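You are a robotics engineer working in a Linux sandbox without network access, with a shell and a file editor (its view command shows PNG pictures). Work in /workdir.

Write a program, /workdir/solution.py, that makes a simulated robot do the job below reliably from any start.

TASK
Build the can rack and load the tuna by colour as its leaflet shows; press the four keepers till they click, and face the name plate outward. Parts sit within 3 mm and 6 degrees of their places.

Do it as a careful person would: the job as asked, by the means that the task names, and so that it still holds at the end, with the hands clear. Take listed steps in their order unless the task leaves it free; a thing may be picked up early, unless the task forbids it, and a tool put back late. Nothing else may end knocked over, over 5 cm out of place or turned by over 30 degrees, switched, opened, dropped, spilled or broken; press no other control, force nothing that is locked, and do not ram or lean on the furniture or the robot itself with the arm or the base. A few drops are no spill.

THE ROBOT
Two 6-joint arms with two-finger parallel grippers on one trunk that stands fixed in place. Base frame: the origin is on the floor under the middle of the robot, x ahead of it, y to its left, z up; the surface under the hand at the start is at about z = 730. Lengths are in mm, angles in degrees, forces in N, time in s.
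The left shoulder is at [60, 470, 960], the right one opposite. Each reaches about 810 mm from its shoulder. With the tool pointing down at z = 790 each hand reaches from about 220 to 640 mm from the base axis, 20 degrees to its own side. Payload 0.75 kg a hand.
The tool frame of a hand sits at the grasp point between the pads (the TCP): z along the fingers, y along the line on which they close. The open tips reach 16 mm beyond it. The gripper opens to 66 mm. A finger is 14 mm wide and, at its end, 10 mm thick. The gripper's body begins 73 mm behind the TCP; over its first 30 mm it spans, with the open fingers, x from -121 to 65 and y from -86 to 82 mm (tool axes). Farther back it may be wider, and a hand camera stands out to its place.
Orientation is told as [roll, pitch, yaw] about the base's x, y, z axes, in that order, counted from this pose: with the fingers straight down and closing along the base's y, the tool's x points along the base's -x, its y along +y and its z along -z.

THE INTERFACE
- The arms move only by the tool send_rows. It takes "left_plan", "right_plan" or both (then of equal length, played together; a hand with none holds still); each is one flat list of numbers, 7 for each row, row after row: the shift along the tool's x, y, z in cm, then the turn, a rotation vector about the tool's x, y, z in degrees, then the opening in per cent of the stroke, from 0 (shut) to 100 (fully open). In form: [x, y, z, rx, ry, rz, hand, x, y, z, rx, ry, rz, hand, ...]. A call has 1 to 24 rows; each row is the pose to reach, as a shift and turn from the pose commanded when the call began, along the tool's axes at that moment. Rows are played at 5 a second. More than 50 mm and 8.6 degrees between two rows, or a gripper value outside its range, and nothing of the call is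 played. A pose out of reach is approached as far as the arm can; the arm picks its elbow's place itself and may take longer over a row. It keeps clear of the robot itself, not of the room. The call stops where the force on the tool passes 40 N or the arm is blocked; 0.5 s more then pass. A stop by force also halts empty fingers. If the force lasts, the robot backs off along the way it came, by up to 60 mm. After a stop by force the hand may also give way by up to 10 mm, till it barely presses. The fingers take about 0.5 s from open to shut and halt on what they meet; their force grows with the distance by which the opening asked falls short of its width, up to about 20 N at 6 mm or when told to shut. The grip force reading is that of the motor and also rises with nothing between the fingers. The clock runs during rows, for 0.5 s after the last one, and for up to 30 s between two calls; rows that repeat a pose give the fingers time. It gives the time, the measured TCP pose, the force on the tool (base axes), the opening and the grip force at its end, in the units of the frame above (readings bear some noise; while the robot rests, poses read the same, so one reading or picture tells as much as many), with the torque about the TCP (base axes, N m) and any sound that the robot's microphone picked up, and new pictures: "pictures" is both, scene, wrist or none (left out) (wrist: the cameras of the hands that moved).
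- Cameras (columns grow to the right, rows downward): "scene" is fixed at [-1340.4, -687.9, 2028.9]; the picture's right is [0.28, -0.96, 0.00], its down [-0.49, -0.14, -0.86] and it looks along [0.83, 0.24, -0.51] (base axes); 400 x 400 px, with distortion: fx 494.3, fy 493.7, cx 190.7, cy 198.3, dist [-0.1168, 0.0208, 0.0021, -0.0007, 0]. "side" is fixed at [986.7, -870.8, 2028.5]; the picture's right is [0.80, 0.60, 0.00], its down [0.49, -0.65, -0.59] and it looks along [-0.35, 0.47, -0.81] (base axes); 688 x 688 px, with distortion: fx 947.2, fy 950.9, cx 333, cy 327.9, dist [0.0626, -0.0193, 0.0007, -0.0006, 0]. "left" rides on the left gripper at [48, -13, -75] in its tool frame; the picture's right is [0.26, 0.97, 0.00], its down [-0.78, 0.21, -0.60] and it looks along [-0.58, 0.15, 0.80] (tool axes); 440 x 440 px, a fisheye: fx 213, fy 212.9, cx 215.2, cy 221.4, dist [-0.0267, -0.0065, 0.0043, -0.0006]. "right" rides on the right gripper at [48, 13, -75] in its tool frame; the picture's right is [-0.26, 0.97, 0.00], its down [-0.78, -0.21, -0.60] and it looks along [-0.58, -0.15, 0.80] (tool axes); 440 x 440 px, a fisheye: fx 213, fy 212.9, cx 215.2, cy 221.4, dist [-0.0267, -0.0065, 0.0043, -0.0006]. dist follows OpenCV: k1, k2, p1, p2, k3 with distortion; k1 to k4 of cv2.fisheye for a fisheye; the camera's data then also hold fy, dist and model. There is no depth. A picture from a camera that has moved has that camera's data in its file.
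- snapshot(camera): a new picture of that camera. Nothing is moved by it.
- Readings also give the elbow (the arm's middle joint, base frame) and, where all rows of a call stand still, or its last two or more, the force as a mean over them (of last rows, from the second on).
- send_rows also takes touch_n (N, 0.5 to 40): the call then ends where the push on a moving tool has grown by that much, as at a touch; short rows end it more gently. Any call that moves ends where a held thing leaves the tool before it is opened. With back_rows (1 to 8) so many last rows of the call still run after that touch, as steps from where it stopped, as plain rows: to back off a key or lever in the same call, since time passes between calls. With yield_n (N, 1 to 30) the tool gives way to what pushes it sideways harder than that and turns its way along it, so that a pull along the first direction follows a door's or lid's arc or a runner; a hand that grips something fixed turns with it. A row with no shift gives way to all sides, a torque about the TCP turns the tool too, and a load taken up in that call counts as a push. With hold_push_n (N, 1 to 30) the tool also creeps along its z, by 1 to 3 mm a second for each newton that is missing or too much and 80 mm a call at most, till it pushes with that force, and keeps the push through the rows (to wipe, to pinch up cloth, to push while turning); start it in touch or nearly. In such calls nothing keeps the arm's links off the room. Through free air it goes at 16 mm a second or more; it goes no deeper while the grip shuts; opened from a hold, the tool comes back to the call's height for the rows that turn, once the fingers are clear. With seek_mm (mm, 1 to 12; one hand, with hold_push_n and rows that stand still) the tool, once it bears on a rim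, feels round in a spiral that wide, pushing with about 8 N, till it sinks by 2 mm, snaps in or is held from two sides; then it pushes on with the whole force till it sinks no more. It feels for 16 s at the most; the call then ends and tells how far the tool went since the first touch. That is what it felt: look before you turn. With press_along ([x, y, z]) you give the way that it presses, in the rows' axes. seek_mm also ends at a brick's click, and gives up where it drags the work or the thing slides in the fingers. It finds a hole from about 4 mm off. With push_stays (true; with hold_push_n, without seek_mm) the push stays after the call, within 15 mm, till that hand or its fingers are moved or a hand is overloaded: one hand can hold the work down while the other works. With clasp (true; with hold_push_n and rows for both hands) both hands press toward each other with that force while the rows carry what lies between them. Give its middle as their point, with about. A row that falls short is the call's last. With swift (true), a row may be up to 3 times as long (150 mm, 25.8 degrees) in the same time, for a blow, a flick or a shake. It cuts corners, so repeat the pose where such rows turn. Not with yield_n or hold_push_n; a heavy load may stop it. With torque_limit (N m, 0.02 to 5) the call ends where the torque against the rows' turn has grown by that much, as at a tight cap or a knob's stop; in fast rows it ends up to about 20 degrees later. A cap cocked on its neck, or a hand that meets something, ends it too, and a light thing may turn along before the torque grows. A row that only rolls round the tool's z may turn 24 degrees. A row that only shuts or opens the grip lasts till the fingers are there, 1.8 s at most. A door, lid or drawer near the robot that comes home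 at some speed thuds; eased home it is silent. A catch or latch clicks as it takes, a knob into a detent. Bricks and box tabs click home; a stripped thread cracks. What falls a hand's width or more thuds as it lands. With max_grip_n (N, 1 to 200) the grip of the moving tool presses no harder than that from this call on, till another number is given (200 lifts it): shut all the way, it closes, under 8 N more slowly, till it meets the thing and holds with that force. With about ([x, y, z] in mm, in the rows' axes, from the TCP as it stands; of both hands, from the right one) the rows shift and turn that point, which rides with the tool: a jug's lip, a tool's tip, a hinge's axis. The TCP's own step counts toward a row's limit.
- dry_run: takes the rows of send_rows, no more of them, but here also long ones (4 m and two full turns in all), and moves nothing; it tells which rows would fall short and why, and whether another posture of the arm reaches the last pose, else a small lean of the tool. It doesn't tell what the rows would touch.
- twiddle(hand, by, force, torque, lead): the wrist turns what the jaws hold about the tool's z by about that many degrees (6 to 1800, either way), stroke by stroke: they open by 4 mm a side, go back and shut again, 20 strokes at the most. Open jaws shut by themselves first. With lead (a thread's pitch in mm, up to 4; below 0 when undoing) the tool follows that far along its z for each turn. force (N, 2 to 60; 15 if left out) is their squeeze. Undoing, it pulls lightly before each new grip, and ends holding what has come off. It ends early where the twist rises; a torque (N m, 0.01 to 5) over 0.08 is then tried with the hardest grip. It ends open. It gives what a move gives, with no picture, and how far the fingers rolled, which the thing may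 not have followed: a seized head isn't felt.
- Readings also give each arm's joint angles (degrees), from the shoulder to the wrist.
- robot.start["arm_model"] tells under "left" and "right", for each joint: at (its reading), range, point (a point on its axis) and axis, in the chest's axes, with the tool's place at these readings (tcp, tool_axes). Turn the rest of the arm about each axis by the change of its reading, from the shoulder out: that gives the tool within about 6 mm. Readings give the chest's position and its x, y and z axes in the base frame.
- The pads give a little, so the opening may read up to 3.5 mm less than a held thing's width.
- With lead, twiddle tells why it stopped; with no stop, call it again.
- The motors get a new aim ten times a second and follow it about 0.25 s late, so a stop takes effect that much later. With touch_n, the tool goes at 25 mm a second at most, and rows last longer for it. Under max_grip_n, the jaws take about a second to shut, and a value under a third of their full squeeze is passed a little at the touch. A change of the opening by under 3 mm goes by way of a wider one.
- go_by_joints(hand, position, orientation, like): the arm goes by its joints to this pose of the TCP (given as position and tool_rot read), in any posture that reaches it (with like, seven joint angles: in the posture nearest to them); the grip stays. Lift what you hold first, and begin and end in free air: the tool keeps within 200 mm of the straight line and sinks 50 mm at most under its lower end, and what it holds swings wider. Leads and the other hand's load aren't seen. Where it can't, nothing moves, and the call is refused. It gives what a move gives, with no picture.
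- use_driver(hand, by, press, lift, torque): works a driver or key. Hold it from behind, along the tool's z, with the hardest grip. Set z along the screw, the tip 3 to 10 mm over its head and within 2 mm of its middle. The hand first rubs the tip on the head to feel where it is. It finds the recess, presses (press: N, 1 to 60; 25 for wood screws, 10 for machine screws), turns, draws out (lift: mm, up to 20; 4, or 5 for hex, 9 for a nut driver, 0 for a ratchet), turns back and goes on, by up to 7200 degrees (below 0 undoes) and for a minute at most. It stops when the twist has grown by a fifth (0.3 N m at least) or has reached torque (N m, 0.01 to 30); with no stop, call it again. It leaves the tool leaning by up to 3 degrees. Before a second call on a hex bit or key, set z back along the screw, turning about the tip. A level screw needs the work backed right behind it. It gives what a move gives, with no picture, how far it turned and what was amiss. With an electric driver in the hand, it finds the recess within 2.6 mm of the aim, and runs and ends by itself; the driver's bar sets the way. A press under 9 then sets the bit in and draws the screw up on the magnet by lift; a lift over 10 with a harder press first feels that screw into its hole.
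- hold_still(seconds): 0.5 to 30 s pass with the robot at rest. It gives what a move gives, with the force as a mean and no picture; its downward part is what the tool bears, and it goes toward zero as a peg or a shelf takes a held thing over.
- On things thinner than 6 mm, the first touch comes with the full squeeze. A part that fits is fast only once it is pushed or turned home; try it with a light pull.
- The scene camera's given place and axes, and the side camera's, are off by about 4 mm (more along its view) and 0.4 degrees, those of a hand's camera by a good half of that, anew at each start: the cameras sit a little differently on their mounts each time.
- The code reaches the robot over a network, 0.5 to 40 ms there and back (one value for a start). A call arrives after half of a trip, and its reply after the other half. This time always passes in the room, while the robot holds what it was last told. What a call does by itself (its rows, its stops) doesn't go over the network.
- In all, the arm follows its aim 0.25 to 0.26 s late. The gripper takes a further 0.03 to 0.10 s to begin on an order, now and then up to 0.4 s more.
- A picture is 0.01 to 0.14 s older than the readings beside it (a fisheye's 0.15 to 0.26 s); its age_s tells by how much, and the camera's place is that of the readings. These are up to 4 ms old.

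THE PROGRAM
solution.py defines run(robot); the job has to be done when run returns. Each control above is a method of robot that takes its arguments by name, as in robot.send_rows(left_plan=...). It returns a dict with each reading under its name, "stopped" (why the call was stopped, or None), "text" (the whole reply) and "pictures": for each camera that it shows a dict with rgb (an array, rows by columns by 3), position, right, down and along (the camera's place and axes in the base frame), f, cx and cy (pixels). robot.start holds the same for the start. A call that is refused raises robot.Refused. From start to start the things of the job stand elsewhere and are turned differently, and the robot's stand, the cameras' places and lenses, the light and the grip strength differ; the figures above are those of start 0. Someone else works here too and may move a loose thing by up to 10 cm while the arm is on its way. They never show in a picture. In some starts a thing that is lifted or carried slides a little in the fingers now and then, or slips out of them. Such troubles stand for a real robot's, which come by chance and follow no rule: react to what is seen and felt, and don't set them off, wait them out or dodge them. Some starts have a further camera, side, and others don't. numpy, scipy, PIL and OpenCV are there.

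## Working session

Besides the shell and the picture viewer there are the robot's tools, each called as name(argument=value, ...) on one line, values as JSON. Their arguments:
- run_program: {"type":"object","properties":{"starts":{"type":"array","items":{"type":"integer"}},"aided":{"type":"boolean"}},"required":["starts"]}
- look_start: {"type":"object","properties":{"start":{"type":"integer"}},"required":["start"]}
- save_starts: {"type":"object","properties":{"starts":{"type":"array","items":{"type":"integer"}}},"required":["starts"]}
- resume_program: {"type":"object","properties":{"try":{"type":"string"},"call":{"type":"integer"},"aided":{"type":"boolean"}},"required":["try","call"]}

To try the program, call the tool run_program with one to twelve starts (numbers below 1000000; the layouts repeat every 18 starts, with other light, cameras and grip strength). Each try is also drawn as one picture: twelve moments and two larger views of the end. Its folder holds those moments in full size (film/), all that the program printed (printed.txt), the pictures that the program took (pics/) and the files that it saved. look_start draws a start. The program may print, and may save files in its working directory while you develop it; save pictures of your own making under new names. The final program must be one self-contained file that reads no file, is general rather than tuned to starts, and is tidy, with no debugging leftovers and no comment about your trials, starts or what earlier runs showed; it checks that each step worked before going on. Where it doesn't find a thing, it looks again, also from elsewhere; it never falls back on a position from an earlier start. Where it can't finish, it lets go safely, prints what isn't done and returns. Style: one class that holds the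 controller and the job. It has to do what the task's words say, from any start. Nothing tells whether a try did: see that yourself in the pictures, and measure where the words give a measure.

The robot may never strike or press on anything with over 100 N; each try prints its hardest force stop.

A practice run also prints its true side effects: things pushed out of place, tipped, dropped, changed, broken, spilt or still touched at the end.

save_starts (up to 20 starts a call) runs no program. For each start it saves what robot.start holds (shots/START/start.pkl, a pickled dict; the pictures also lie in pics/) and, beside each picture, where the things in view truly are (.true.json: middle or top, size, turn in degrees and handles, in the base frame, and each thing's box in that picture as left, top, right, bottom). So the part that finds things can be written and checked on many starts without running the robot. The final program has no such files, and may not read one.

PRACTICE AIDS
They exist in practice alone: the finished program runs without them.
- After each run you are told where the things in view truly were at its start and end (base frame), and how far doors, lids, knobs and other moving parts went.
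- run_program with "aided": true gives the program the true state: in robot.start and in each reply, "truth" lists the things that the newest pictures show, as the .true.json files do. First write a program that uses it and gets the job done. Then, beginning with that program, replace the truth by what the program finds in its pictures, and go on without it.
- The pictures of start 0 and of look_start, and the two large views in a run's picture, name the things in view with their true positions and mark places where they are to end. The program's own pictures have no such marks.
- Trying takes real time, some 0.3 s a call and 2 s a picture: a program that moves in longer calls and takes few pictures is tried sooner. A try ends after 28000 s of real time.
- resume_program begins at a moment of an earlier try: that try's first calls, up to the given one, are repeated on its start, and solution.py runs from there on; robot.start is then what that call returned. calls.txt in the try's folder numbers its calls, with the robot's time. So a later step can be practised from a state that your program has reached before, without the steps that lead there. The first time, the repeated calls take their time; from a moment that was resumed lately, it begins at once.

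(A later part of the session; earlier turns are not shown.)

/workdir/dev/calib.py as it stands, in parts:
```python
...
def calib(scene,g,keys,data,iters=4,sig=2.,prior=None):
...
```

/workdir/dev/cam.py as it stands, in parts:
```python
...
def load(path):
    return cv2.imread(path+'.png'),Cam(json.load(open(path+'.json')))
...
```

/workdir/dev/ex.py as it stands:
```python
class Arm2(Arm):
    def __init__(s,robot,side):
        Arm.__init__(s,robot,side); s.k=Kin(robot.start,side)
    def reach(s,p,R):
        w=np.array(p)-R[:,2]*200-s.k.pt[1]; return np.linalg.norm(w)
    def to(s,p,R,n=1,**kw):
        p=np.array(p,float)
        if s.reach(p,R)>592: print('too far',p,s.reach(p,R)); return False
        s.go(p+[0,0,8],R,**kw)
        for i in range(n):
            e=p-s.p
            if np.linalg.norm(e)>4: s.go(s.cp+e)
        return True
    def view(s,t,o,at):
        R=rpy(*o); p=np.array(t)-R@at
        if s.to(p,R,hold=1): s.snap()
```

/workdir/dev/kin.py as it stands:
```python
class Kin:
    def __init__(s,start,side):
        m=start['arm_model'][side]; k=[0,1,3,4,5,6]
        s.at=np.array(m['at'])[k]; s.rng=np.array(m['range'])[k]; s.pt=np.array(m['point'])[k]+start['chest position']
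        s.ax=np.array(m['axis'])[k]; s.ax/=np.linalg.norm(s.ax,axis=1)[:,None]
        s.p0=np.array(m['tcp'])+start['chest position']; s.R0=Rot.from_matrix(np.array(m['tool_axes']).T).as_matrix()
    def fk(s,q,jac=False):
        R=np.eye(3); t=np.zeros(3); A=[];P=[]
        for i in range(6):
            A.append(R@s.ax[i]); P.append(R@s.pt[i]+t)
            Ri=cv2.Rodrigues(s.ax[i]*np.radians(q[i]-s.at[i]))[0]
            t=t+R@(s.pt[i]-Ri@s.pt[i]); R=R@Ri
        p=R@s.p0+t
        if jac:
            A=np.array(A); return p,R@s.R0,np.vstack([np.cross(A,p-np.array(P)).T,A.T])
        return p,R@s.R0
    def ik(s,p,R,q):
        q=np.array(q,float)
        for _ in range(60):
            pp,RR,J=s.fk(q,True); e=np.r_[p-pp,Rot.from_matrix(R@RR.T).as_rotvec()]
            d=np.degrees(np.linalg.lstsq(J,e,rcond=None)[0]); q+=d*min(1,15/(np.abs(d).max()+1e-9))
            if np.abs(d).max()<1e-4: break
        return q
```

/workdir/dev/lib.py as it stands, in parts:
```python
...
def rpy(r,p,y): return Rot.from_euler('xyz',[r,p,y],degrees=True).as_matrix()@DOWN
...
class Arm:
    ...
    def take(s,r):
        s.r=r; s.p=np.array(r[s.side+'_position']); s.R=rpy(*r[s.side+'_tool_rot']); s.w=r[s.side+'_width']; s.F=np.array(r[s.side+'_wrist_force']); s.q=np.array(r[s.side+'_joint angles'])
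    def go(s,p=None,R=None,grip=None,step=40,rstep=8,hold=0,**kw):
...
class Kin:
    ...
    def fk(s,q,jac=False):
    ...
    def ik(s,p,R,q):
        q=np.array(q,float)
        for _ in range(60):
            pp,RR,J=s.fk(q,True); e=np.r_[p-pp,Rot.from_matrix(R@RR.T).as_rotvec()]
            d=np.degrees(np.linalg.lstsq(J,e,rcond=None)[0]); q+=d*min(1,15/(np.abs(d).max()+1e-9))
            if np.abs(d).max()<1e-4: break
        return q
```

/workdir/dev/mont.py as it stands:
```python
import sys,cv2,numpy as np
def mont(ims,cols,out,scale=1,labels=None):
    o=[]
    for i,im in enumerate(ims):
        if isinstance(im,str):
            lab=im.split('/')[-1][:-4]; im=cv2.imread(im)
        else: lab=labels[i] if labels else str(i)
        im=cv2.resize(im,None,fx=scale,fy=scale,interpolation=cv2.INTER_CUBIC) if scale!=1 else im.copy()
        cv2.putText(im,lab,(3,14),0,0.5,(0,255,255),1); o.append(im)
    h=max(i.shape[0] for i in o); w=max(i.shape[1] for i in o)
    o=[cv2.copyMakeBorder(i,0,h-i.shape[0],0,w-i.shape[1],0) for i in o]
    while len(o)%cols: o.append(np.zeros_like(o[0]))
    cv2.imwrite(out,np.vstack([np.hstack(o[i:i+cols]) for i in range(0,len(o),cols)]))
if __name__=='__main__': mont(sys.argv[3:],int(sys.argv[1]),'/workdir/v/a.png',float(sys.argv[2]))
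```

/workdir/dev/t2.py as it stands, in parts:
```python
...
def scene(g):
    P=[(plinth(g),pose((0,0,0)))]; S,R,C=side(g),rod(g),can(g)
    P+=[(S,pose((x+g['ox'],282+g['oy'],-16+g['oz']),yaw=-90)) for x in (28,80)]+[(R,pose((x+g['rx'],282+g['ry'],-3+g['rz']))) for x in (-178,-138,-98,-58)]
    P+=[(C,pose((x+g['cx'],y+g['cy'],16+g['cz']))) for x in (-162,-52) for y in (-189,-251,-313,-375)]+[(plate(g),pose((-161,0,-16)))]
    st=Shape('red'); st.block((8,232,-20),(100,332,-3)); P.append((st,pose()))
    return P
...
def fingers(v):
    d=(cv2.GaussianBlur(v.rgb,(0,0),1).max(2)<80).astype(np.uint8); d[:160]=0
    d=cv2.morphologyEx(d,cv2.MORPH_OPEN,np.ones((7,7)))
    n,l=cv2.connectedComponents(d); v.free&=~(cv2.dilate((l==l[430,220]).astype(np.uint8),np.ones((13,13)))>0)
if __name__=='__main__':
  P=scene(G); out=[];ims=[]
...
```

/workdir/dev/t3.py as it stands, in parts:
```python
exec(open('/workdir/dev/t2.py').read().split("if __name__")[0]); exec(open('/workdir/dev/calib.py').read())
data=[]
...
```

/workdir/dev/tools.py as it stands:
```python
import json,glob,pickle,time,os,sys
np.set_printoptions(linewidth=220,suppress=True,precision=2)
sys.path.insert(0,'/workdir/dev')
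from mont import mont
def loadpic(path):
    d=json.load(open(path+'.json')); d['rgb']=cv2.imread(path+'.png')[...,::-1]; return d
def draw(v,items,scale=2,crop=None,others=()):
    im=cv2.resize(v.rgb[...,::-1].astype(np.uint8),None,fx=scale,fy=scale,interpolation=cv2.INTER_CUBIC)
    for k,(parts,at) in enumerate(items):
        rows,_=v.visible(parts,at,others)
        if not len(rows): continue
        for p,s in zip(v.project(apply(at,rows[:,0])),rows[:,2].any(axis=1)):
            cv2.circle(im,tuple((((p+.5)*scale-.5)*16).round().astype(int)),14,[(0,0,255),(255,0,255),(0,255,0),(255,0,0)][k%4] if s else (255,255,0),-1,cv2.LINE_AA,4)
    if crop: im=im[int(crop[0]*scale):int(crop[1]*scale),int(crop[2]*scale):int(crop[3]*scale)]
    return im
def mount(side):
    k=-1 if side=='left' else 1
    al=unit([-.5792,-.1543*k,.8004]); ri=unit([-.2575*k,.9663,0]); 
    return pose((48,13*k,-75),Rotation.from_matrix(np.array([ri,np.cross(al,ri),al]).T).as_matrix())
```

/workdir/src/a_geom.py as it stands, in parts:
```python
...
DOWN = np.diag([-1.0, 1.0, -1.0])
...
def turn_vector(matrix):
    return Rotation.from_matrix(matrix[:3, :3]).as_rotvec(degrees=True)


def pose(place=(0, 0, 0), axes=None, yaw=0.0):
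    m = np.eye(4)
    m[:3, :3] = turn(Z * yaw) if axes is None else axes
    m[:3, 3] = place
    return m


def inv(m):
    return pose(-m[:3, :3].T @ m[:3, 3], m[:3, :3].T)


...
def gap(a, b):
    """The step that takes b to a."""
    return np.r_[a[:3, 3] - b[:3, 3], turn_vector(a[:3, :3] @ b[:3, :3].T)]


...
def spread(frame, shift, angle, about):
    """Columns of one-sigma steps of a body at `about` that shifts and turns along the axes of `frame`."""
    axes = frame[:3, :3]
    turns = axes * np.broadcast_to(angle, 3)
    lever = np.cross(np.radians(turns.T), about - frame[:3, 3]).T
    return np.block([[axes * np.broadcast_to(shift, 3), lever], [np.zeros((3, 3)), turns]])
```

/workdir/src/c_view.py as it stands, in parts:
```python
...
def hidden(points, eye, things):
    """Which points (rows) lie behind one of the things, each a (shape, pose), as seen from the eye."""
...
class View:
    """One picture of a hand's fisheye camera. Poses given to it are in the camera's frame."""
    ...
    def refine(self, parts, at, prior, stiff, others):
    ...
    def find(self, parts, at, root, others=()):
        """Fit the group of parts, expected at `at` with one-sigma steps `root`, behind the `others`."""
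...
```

View /workdir/v/a.png

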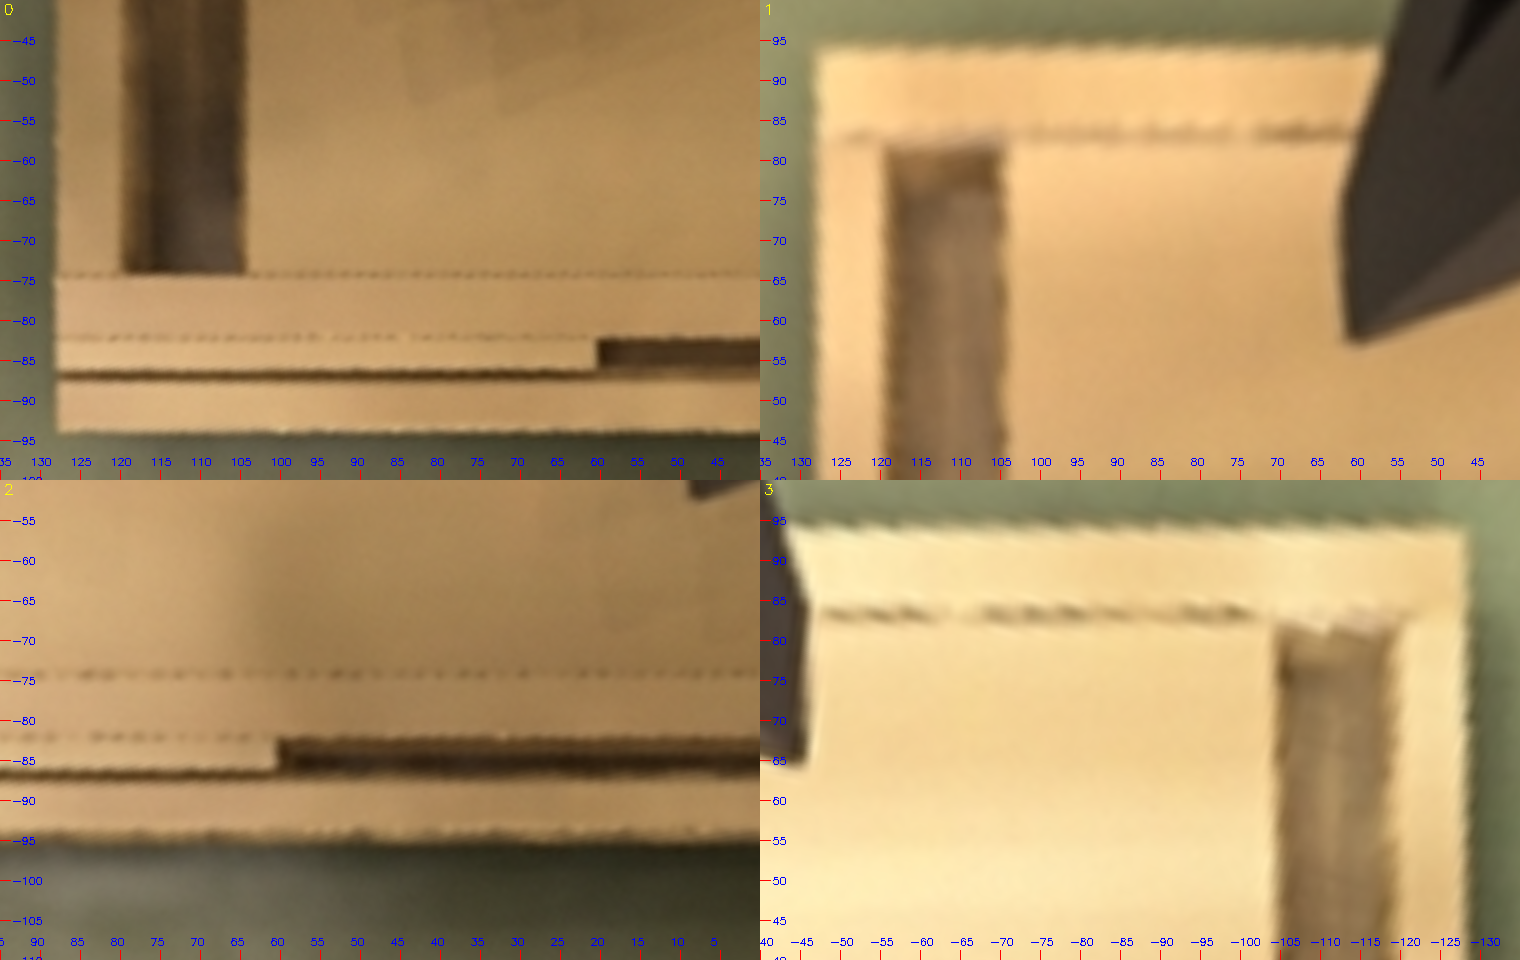

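```bash
cd /workdir
cat dev/lib.py dev/ex.py > solution.py; cat >> solution.py <<'EOF'
import builtins
def print(*a): pass
def run(robot):
    L=Arm2(robot,'left'); A=Arm2(robot,'right'); log=[]
    th={t['name']:t for t in robot.start['truth']}; c=np.array(th['bamboo plinth']['centre'])
    for h,p in ((L,c+[-20,200,140]),(A,[420,-520,930])):
        r=robot.go_by_joints(hand=h.side,position=[float(x) for x in p],orientation=[0,0,0]); h.take(r); h.cp=np.array(p,float); h.cR=rpy(0,0,0)
    k=L.k; q0=k.ik(L.cp,L.cR,L.q[[0,1,3,4,5,6]])
    def cmd(dq,tag):
        p,R=k.fk(q0+dq); r=L.go(p,R,hold=1,pictures='wrist'); log.append((tag,q0+dq,r))
    for j in range(5):
        for a in [3,1.5,0,-3,-1.5,0]:
            dq=np.zeros(6); dq[j]=a*(1.5 if j>2 else 1); cmd(dq,j)
    A.go(R=rpy(0,-50,0))
    fl=[]
    for g in (100,75,50,25,0):
        r=A.go(grip=g,hold=2,pictures='wrist'); fl.append(r)
    L.go([450,350,1000],rpy(0,-60,10))
    for g in (100,75,50,25,0):
        r=L.go(grip=g,hold=2,pictures='wrist'); fl.append(r)
    pickle.dump((robot.start,log,fl),open('log.pkl','wb'))
EOF
```

```text
(no output)
```

run_program(starts=[1,10,15], aided=true)

```text
start 1: the program ran to its end; ended at 48 s after 44 calls; force stops 0; side effects: none; picture: runs/006_start1/film.png
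truly, at the start (base frame, mm): bamboo plinth middle [486.0, -5.0, 752.0], turned -90.0 degrees; stepped side middle [514.0, 277.0, 789.0], turned 180.0 degrees; stepped side middle [566.0, 277.0, 789.0], turned 180.0 degrees; collared rod middle [308.0, 277.0, 759.0], turned -90.0 degrees; collared rod middle [348.0, 277.0, 759.0], turned -90.0 degrees; collared rod middle [388.0, 277.0, 759.0], turned -90.0 degrees; collared rod middle [428.0, 277.0, 759.0], turned -90.0 degrees; small tuna can middle [324.0, -318.0, 778.0], turned 180.0 degrees; small tuna can middle [434.0, -256.0, 778.0], turned 180.0 degrees; small tuna can middle [324.0, -194.0, 778.0], turned 180.0 degrees; small tuna can middle [324.0, -380.0, 778.0], turned 180.0 degrees; small tuna can middle [434.0, -318.0, 778.0], turned 180.0 degrees; small tuna can middle [324.0, -256.0, 778.0], turned 180.0 degrees; small tuna can middle [434.0, -194.0, 778.0], turned 180.0 degrees; small tuna can middle [434.0, -380.0, 778.0], turned 180.0 degrees; name plate middle [325.0, -5.0, 764.0], turned -90.0 degrees
truly, at the end (base frame, mm): bamboo plinth middle [486.0, -5.0, 752.0], turned -90.0 degrees; stepped side middle [514.0, 277.0, 789.0], turned 180.0 degrees; stepped side middle [566.0, 277.0, 789.0], turned 180.0 degrees; collared rod middle [308.0, 277.0, 759.0], turned -90.0 degrees; collared rod middle [348.0, 277.0, 759.0], turned -90.0 degrees; collared rod middle [388.0, 277.0, 759.0], turned -90.0 degrees; collared rod middle [428.0, 277.0, 759.0], turned -90.0 degrees; small tuna can middle [324.0, -318.0, 778.0], turned 180.0 degrees; small tuna can middle [434.0, -256.0, 778.0], turned 180.0 degrees; small tuna can middle [324.0, -194.0, 778.0], turned 180.0 degrees; small tuna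 can middle [324.0, -380.0, 778.0], turned 180.0 degrees; small tuna can middle [434.0, -318.0, 778.0], turned 180.0 degrees; small tuna can middle [324.0, -256.0, 778.0], turned 180.0 degrees; small tuna can middle [434.0, -194.0, 778.0], turned 180.0 degrees; small tuna can middle [434.0, -380.0, 778.0], turned 180.0 degrees; name plate middle [325.0, -5.0, 764.0], turned -90.0 degrees

start 10: the program ran to its end; ended at 49 s after 44 calls; force stops 0; side effects: none; picture: runs/006_start10/film.png
truly, at the start (base frame, mm): bamboo plinth middle [486.0, 45.0, 752.0], turned -90.0 degrees; stepped side middle [514.0, 327.0, 789.0], turned 180.0 degrees; stepped side middle [566.0, 327.0, 789.0], turned 180.0 degrees; collared rod middle [308.0, 327.0, 759.0], turned -90.0 degrees; collared rod middle [348.0, 327.0, 759.0], turned -90.0 degrees; collared rod middle [388.0, 327.0, 759.0], turned -90.0 degrees; collared rod middle [428.0, 327.0, 759.0], turned -90.0 degrees; small tuna can middle [324.0, -268.0, 778.0], turned 180.0 degrees; small tuna can middle [434.0, -206.0, 778.0], turned 180.0 degrees; small tuna can middle [324.0, -144.0, 778.0], turned 180.0 degrees; small tuna can middle [324.0, -330.0, 778.0], turned 180.0 degrees; small tuna can middle [434.0, -268.0, 778.0], turned 180.0 degrees; small tuna can middle [324.0, -206.0, 778.0], turned 180.0 degrees; small tuna can middle [434.0, -144.0, 778.0], turned 180.0 degrees; small tuna can middle [434.0, -330.0, 778.0], turned 180.0 degrees; name plate middle [325.0, 45.0, 764.0], turned -90.0 degrees
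truly, at the end (base frame, mm): bamboo plinth middle [486.0, 45.0, 752.0], turned -90.0 degrees; stepped side middle [514.0, 327.0, 789.0], turned 180.0 degrees; stepped side middle [566.0, 327.0, 789.0], turned 180.0 degrees; collared rod middle [308.0, 327.0, 759.0], turned -90.0 degrees; collared rod middle [348.0, 327.0, 759.0], turned -90.0 degrees; collared rod middle [388.0, 327.0, 759.0], turned -90.0 degrees; collared rod middle [428.0, 327.0, 759.0], turned -90.0 degrees; small tuna can middle [324.0, -268.0, 778.0], turned 180.0 degrees; small tuna can middle [434.0, -206.0, 778.0], turned 180.0 degrees; small tuna can middle [324.0, -144.0, 778.0], turned 180.0 degrees; small tuna can middle [324.0, -330.0, 778.0], turned 180.0 degrees; small tuna can middle [434.0, -268.0, 778.0], turned 180.0 degrees; small tuna can middle [324.0, -206.0, 778.0], turned 180.0 degrees; small tuna can middle [434.0, -144.0, 778.0], turned 180.0 degrees; small tuna can middle [434.0, -330.0, 778.0], turned 180.0 degrees; name plate middle [325.0, 45.0, 764.0], turned -90.0 degrees

start 15: the program ran to its end; ended at 50 s after 44 calls; force stops 0; side effects: none; picture: runs/006_start15/film.png
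truly, at the start (base frame, mm): bamboo plinth middle [486.0, 45.0, 752.0], turned -90.0 degrees; stepped side middle [514.0, 327.0, 789.0], turned -180.0 degrees; stepped side middle [566.0, 327.0, 789.0], turned -180.0 degrees; collared rod middle [308.0, 327.0, 759.0], turned -90.0 degrees; collared rod middle [348.0, 327.0, 759.0], turned -90.0 degrees; collared rod middle [388.0, 327.0, 759.0], turned -90.0 degrees; collared rod middle [428.0, 327.0, 759.0], turned -90.0 degrees; small tuna can middle [324.0, -268.0, 778.0], turned -180.0 degrees; small tuna can middle [434.0, -206.0, 778.0], turned -180.0 degrees; small tuna can middle [324.0, -144.0, 778.0], turned -180.0 degrees; small tuna can middle [324.0, -330.0, 778.0], turned -180.0 degrees; small tuna can middle [434.0, -268.0, 778.0], turned -180.0 degrees; small tuna can middle [324.0, -206.0, 778.0], turned -180.0 degrees; small tuna can middle [434.0, -144.0, 778.0], turned -180.0 degrees; small tuna can middle [434.0, -330.0, 778.0], turned -180.0 degrees; name plate middle [325.0, 45.0, 764.0], turned -90.0 degrees
truly, at the end (base frame, mm): bamboo plinth middle [486.0, 45.0, 752.0], turned -90.0 degrees; stepped side middle [514.0, 327.0, 789.0], turned -180.0 degrees; stepped side middle [566.0, 327.0, 789.0], turned -180.0 degrees; collared rod middle [308.0, 327.0, 759.0], turned -90.0 degrees; collared rod middle [348.0, 327.0, 759.0], turned -90.0 degrees; collared rod middle [388.0, 327.0, 759.0], turned -90.0 degrees; collared rod middle [428.0, 327.0, 759.0], turned -90.0 degrees; small tuna can middle [324.0, -268.0, 778.0], turned -180.0 degrees; small tuna can middle [434.0, -206.0, 778.0], turned -180.0 degrees; small tuna can middle [324.0, -144.0, 778.0], turned -180.0 degrees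; small tuna can middle [324.0, -330.0, 778.0], turned -180.0 degrees; small tuna can middle [434.0, -268.0, 778.0], turned -180.0 degrees; small tuna can middle [324.0, -206.0, 778.0], turned -180.0 degrees; small tuna can middle [434.0, -144.0, 778.0], turned -180.0 degrees; small tuna can middle [434.0, -330.0, 778.0], turned -180.0 degrees; name plate middle [325.0, 45.0, 764.0], turned -90.0 degrees
```

```bash
cd /workdir; ls -la --time-style=full-iso runs/006*/log.pkl
```

```text
-rw-r--r-- 1 agent agent 26491675 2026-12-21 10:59:47.141339567 +0000 runs/006_start1/log.pkl
-rw-r--r-- 1 agent agent 26488884 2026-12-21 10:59:46.473339567 +0000 runs/006_start10/log.pkl
-rw-r--r-- 1 agent agent 26488940 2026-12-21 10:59:47.217339567 +0000 runs/006_start15/log.pkl
```

```bash
cd /workdir
sed -i 's/^G=dict.*/G=dict(gx=4.,ox=0.,oy=0.,oz=0.4,rx=0.,ry=0.,rz=0.,cx=0.,cy=0.,cz=0.7,high=87.,gy=112.,gw=7.5,gl=78.35,sx=-84.75,sw=2.55,sl=60.5,low=41.9,hx=39.,hr=2.8,nx=24.,nw=5.5,nt=6.65,nd=12.,cp=50.,cw=3.5,cr=8.7,rr=5.,lab=11.5,canr=31.8,canw=16.5)/' dev/parts0.py
cat > dev/t4.py <<'EOF'
exec(open('/workdir/dev/t2.py').read().split("if __name__")[0]); exec(open('/workdir/dev/kin.py').read().replace('Rot.','Rotation.'))
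P=scene(G); res={}
for s in (1,10,15):
    st,log,fl=pickle.load(open(f'runs/006_start{s}/log.pkl','rb')); k=Kin(st,'left')
    W=pose(np.array([t for t in st['truth'] if 'plinth' in t['name']][0]['centre'])+[0,0,10]); E=np.eye(4); out=[]
    for tag,qc,r in log:
        v=View(r['pictures']['left']); fingers(v); tcp=inv(mount('left')); at=E@inv(v.read)@W
        fit=v.find(P,at,spread(tcp,4,2 if not out else .6,at[:3,3])); fit=v.refine(P,fit.at,fit.at,np.eye(6)*.01,()); E=fit.at@inv(W)@v.read
        true=W@inv(fit.at)@tcp; rd=v.read@tcp; t=pose(r['left_position'],Rotation.from_euler('xyz',r['left_tool_rot'],degrees=True).as_matrix()@DOWN)
        qr=k.ik(rd[:3,3],rd[:3,:3],qc); qt=k.ik(true[:3,3],true[:3,:3],qc)
        out.append((tag,qc,qr,qt,true,rd,t,np.array(r['left_joint angles'])[[0,1,3,4,5,6]],r['left_wrist_force'],r['left_ft_torque']))
        if s==1: print(tag,'%.2f'%fit.share,'read-cmd',qr-qc,'true-read',qt-qr,gap(true,rd),gap(rd,t)[:3])
    res[s]=out
    for j in range(5):
        D=np.array([(o[3]-o[2]) for o in out if o[0]==j]); print(s,j,(D-D.mean(0))[:,j],'others sd',D.std(0))
pickle.dump(res,open('dev/hidden.pkl','wb'))
EOF
time python3 dev/t4.py
```

```text
0 0.79 read-cmd [-0.11  0.63  0.45  0.25 -0.14 -0.06] true-read [ 0.21  0.5  -0.86 -0.68  1.02  2.11] [ 0.5   0.24 -0.02  0.95  0.11  1.68] [ 0.22 -0.13  0.32]
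0 0.78 read-cmd [ 0.09  0.6   0.5   0.22 -0.14 -0.16] true-read [ 0.2   0.54 -0.78 -0.58  0.95  2.04] [ 0.17  0.15 -0.71  0.9   0.22  1.64] [ 0.47 -0.1   0.73]
0 0.75 read-cmd [ 0.09  0.6   0.6   0.25 -0.24 -0.19] true-read [ 0.2   0.62 -0.94 -0.63  1.09  2.09] [ 0.47  0.12 -0.61  0.96  0.27  1.68] [0.53 0.08 0.31]
0 0.76 read-cmd [-0.12  0.55  0.79  0.26 -0.26 -0.2 ] true-read [ 0.14  0.61 -0.88 -0.53  1.01  1.98] [ 0.53  0.36 -0.83  0.85  0.35  1.66] [ 0.17 -0.05  0.74]
0 0.76 read-cmd [-0.47  0.58  0.79  0.26 -0.21 -0.21] true-read [ 0.19  0.58 -0.87 -0.62  0.96  2.08] [ 0.6   0.15 -0.64  0.9   0.23  1.68] [ 0.29 -0.13  0.29]
0 0.77 read-cmd [-0.42  0.6   0.77  0.26  0.12 -0.25] true-read [ 0.16  0.61 -0.91 -0.61  1.06  2.06] [ 0.62  0.43 -0.64  0.95  0.27  1.7 ] [0.43 0.03 0.62]
1 0.76 read-cmd [-0.43  0.41  0.76  0.12  0.24 -0.29] true-read [ 0.19  0.55 -0.89 -0.65  0.98  2.08] [ 0.74  0.17 -0.25  0.99  0.09  1.64] [0.39 0.08 0.54]
1 0.77 read-cmd [-0.4   1.49  0.74  0.18 -0.02 -0.28] true-read [ 0.17  0.6  -0.87 -0.59  1.02  2.03] [ 0.43  0.32 -0.78  0.99  0.23  1.64] [ 0.44 -0.3   0.54]
1 0.76 read-cmd [-0.44  1.64  0.7   0.19  0.35 -0.33] true-read [ 0.22  0.67 -0.9  -0.62  1.13  2.11] [ 0.    0.23 -1.15  1.07  0.35  1.67] [0.48 0.01 0.74]
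1 0.80 read-cmd [-0.42  1.67  0.58  0.16  0.27 -0.34] true-read [ 0.22  0.66 -0.8  -0.64  1.09  2.13] [-0.21  0.41 -1.59  1.03  0.44  1.72] [0.68 0.29 0.57]
1 0.79 read-cmd [-0.43  0.16  0.59  0.18  0.27 -0.32] true-read [ 0.25  0.59 -0.85 -0.66  1.03  2.16] [ 0.15  0.01 -0.76  0.94  0.29  1.72] [0.76 0.31 0.56]
1 0.78 read-cmd [-0.33  0.32  0.6   0.22  0.38 -0.14] true-read [ 0.16  0.63 -0.94 -0.56  1.07  2.03] [ 0.58  0.23 -0.66  0.91  0.3   1.68] [0.06 0.14 0.64]
2 0.74 read-cmd [-0.28  0.49 -0.18  0.17  0.59 -0.21] true-read [ 0.22  0.55 -0.95 -0.65  0.99  2.15] [ 0.91 -0.2   0.09  0.96  0.06  1.69] [0.46 0.01 0.46]
2 0.75 read-cmd [-0.26  0.47  0.63  0.08  0.47 -0.14] true-read [ 0.22  0.57 -0.76 -0.63  0.97  2.1 ] [ 0.04  0.29 -0.94  1.02  0.24  1.66] [0.44 0.2  0.52]
2 0.77 read-cmd [-0.25  0.57  0.49  0.14  0.51 -0.14] true-read [ 0.21  0.6  -0.88 -0.63  1.1   2.1 ] [ 0.18  0.31 -0.69  1.01  0.3   1.68] [ 0.75 -0.07  0.25]
2 0.78 read-cmd [-0.25  0.52  0.98  0.07  0.24 -0.1 ] true-read [ 0.19  0.65 -0.85 -0.59  1.08  2.08] [-0.04  0.35 -1.4   0.93  0.43  1.72] [0.28 0.06 0.69]
2 0.77 read-cmd [-0.25  0.53  0.12  0.16  0.3  -0.1 ] true-read [ 0.18  0.61 -0.91 -0.58  0.99  2.06] [ 0.54  0.06 -0.72  0.84  0.27  1.7 ] [0.34 0.1  0.71]
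2 0.79 read-cmd [-0.22  0.51  0.49  0.28  0.07 -0.07] true-read [ 0.17  0.69 -1.03 -0.59  1.07  2.06] [ 0.88 -0.02 -0.74  0.91  0.26  1.69] [-0.02 -0.3   0.83]
3 0.75 read-cmd [-0.23  0.55  0.49 -0.12  0.08 -0.12] true-read [ 0.21  0.58 -0.84 -0.71  0.99  2.09] [ 0.34  0.4  -0.92  1.06  0.33  1.58] [0.35 0.05 0.53]
3 0.76 read-cmd [-0.24  0.6   0.53  0.18  0.14 -0.14] true-read [ 0.25  0.67 -0.96 -0.55  0.96  2.15] [ 0.44 -0.68 -0.99  0.88  0.3   1.69] [0.4  0.13 0.75]
3 0.78 read-cmd [-0.22  0.63  0.51  0.44  0.01 -0.12] true-read [ 0.2   0.64 -0.95 -0.57  1.08  2.09] [ 0.42  0.   -0.77  0.93  0.31  1.7 ] [ 0.08 -0.01  0.59]
3 0.76 read-cmd [-0.21  0.65  0.44  0.38  0.39 -0.1 ] true-read [ 0.2   0.62 -0.88 -0.22  0.78  2.06] [ 0.43 -1.37 -0.86  0.45  0.15  1.84] [ 0.35 -0.28  0.78]
3 0.78 read-cmd [-0.23  0.66  0.48  0.02 -0.15 -0.13] true-read [ 0.22  0.63 -0.95 -0.68  1.13  2.08] [ 0.47  0.26 -0.53  0.99  0.2   1.68] [0.22 0.17 0.27]
3 0.76 read-cmd [-0.2   0.72  0.37  0.13  0.33 -0.12] true-read [ 0.18  0.57 -0.84 -0.69  1.    2.07] [ 0.55  0.58 -0.65  1.    0.2   1.66] [ 0.53 -0.18  0.54]
4 0.75 read-cmd [-0.21  0.65  0.44  0.14  0.16 -0.12] true-read [ 0.24  0.61 -0.86 -0.67  0.99  2.16] [ 0.38  0.12 -0.74  1.13  0.13  1.69] [ 0.09 -0.16  0.83]
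4 0.77 read-cmd [-0.21  0.72  0.36  0.14  0.57 -0.13] true-read [ 0.22  0.56 -0.8  -0.62  1.    2.13] [ 0.12  0.29 -0.62  1.04  0.21  1.7 ] [0.26 0.05 0.67]
4 0.76 read-cmd [-0.19  0.86  0.13  0.16  0.72 -0.12] true-read [ 0.18  0.59 -0.85 -0.55  1.07  2.06] [ 0.14  0.33 -0.76  0.95  0.33  1.7 ] [ 0.39 -0.3   0.47]
4 0.78 read-cmd [-0.21  0.85  0.18  0.17  0.43 -0.14] true-read [ 0.22  0.61 -0.9  -0.72  1.32  2.11] [-0.36  0.72 -0.93  1.06  0.52  1.65] [0.33 0.14 0.63]
4 0.77 read-cmd [-0.18  0.86  0.12  0.07  0.01 -0.11] true-read [ 0.14  0.56 -0.79 -0.53  0.89  2.02] [ 0.5   0.25 -1.    0.75  0.28  1.7 ] [ 0.49 -0.11  0.79]
4 0.78 read-cmd [-0.2   0.87  0.14  0.1   0.25 -0.12] true-read [ 0.19  0.62 -0.89 -0.57  1.    2.06] [ 0.47  0.06 -0.87  0.9   0.26  1.69] [0.23 0.21 0.54]
1 0 [ 0.03  0.02  0.02 -0.04  0.01 -0.03] others sd [0.03 0.04 0.05 0.05 0.05 0.04]
1 1 [-0.07 -0.01  0.05  0.04 -0.03  0.01] others sd [0.03 0.04 0.04 0.03 0.05 0.05]
1 2 [-0.05  0.13  0.02  0.04 -0.01 -0.13] others sd [0.02 0.05 0.08 0.03 0.05 0.03]
1 3 [-0.14  0.02 -0.01  0.35 -0.11 -0.12] others sd [0.02 0.04 0.05 0.17 0.11 0.03]
1 4 [-0.05 -0.04  0.02  0.28 -0.16 -0.05] others sd [0.03 0.03 0.04 0.07 0.14 0.05]
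10 0 [ 0.04  0.08 -0.03 -0.05 -0.02 -0.03] others sd [0.05 0.05 0.07 0.03 0.06 0.06]
10 1 [ 0.01  0.04  0.05 -0.06 -0.06  0.02] others sd [0.01 0.04 0.06 0.02 0.06 0.01]
10 2 [ 0.01  0.05  0.    0.02 -0.02 -0.06] others sd [0.02 0.01 0.04 0.02 0.05 0.03]
10 3 [-0.33  0.12  0.11  0.1   0.04 -0.05] others sd [0.03 0.02 0.03 0.16 0.05 0.06]
10 4 [-0.1   0.1   0.05  0.11 -0.16 -0.  ] others sd [0.03 0.03 0.05 0.03 0.1  0.05]
15 0 [ 0.06  0.04 -0.04 -0.06 -0.02  0.02] others sd [0.04 0.05 0.08 0.07 0.05 0.06]
15 1 [ 0.02 -0.04  0.02 -0.06 -0.03  0.08] others sd [0.06 0.05 0.07 0.11 0.06 0.09]
15 2 [-0.06 -0.12 -0.07  0.28  0.12 -0.15] others sd [0.07 0.07 0.15 0.11 0.09 0.1 ]
15 3 [-0.05  0.08  0.09  0.04 -0.12 -0.04] others sd [0.04 0.03 0.05 0.08 0.05 0.04]
15 4 [-0.04  0.16  0.02  0.02 -0.04 -0.12] others sd [0.04 0.04 0.05 0.08 0.09 0.05]
real	2m9.276s
user	2m10.141s
sys	0m10.571s
```

```bash
cd /workdir
python3 -c "
import sys;sys.path.insert(0,'dev')
from mont import *; import pickle
st,log,fl=pickle.load(open('runs/006_start10/log.pkl','rb'))
print([r['right_width'] for r in fl[:5]],[r['left_width'] for r in fl[5:]],[r['right_grip_force'] for r in fl[:5]])
g=lambda r,s:(255*(r['pictures'][s]['rgb'][140:,:,::-1]/255.)**.6).astype(np.uint8)
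mont([g(fl[0],'right'),g(fl[2],'right'),g(fl[4],'right'),g(fl[8],'left')],2,'v/a.png',2)
"
```

```text
[66.0, 50.2, 33.1, 16.9, 0.0] [65.8, 50.2, 33.0, 17.3, 0.1] [0.0, 0.1, 0.0, 0.0, 25.9]
```

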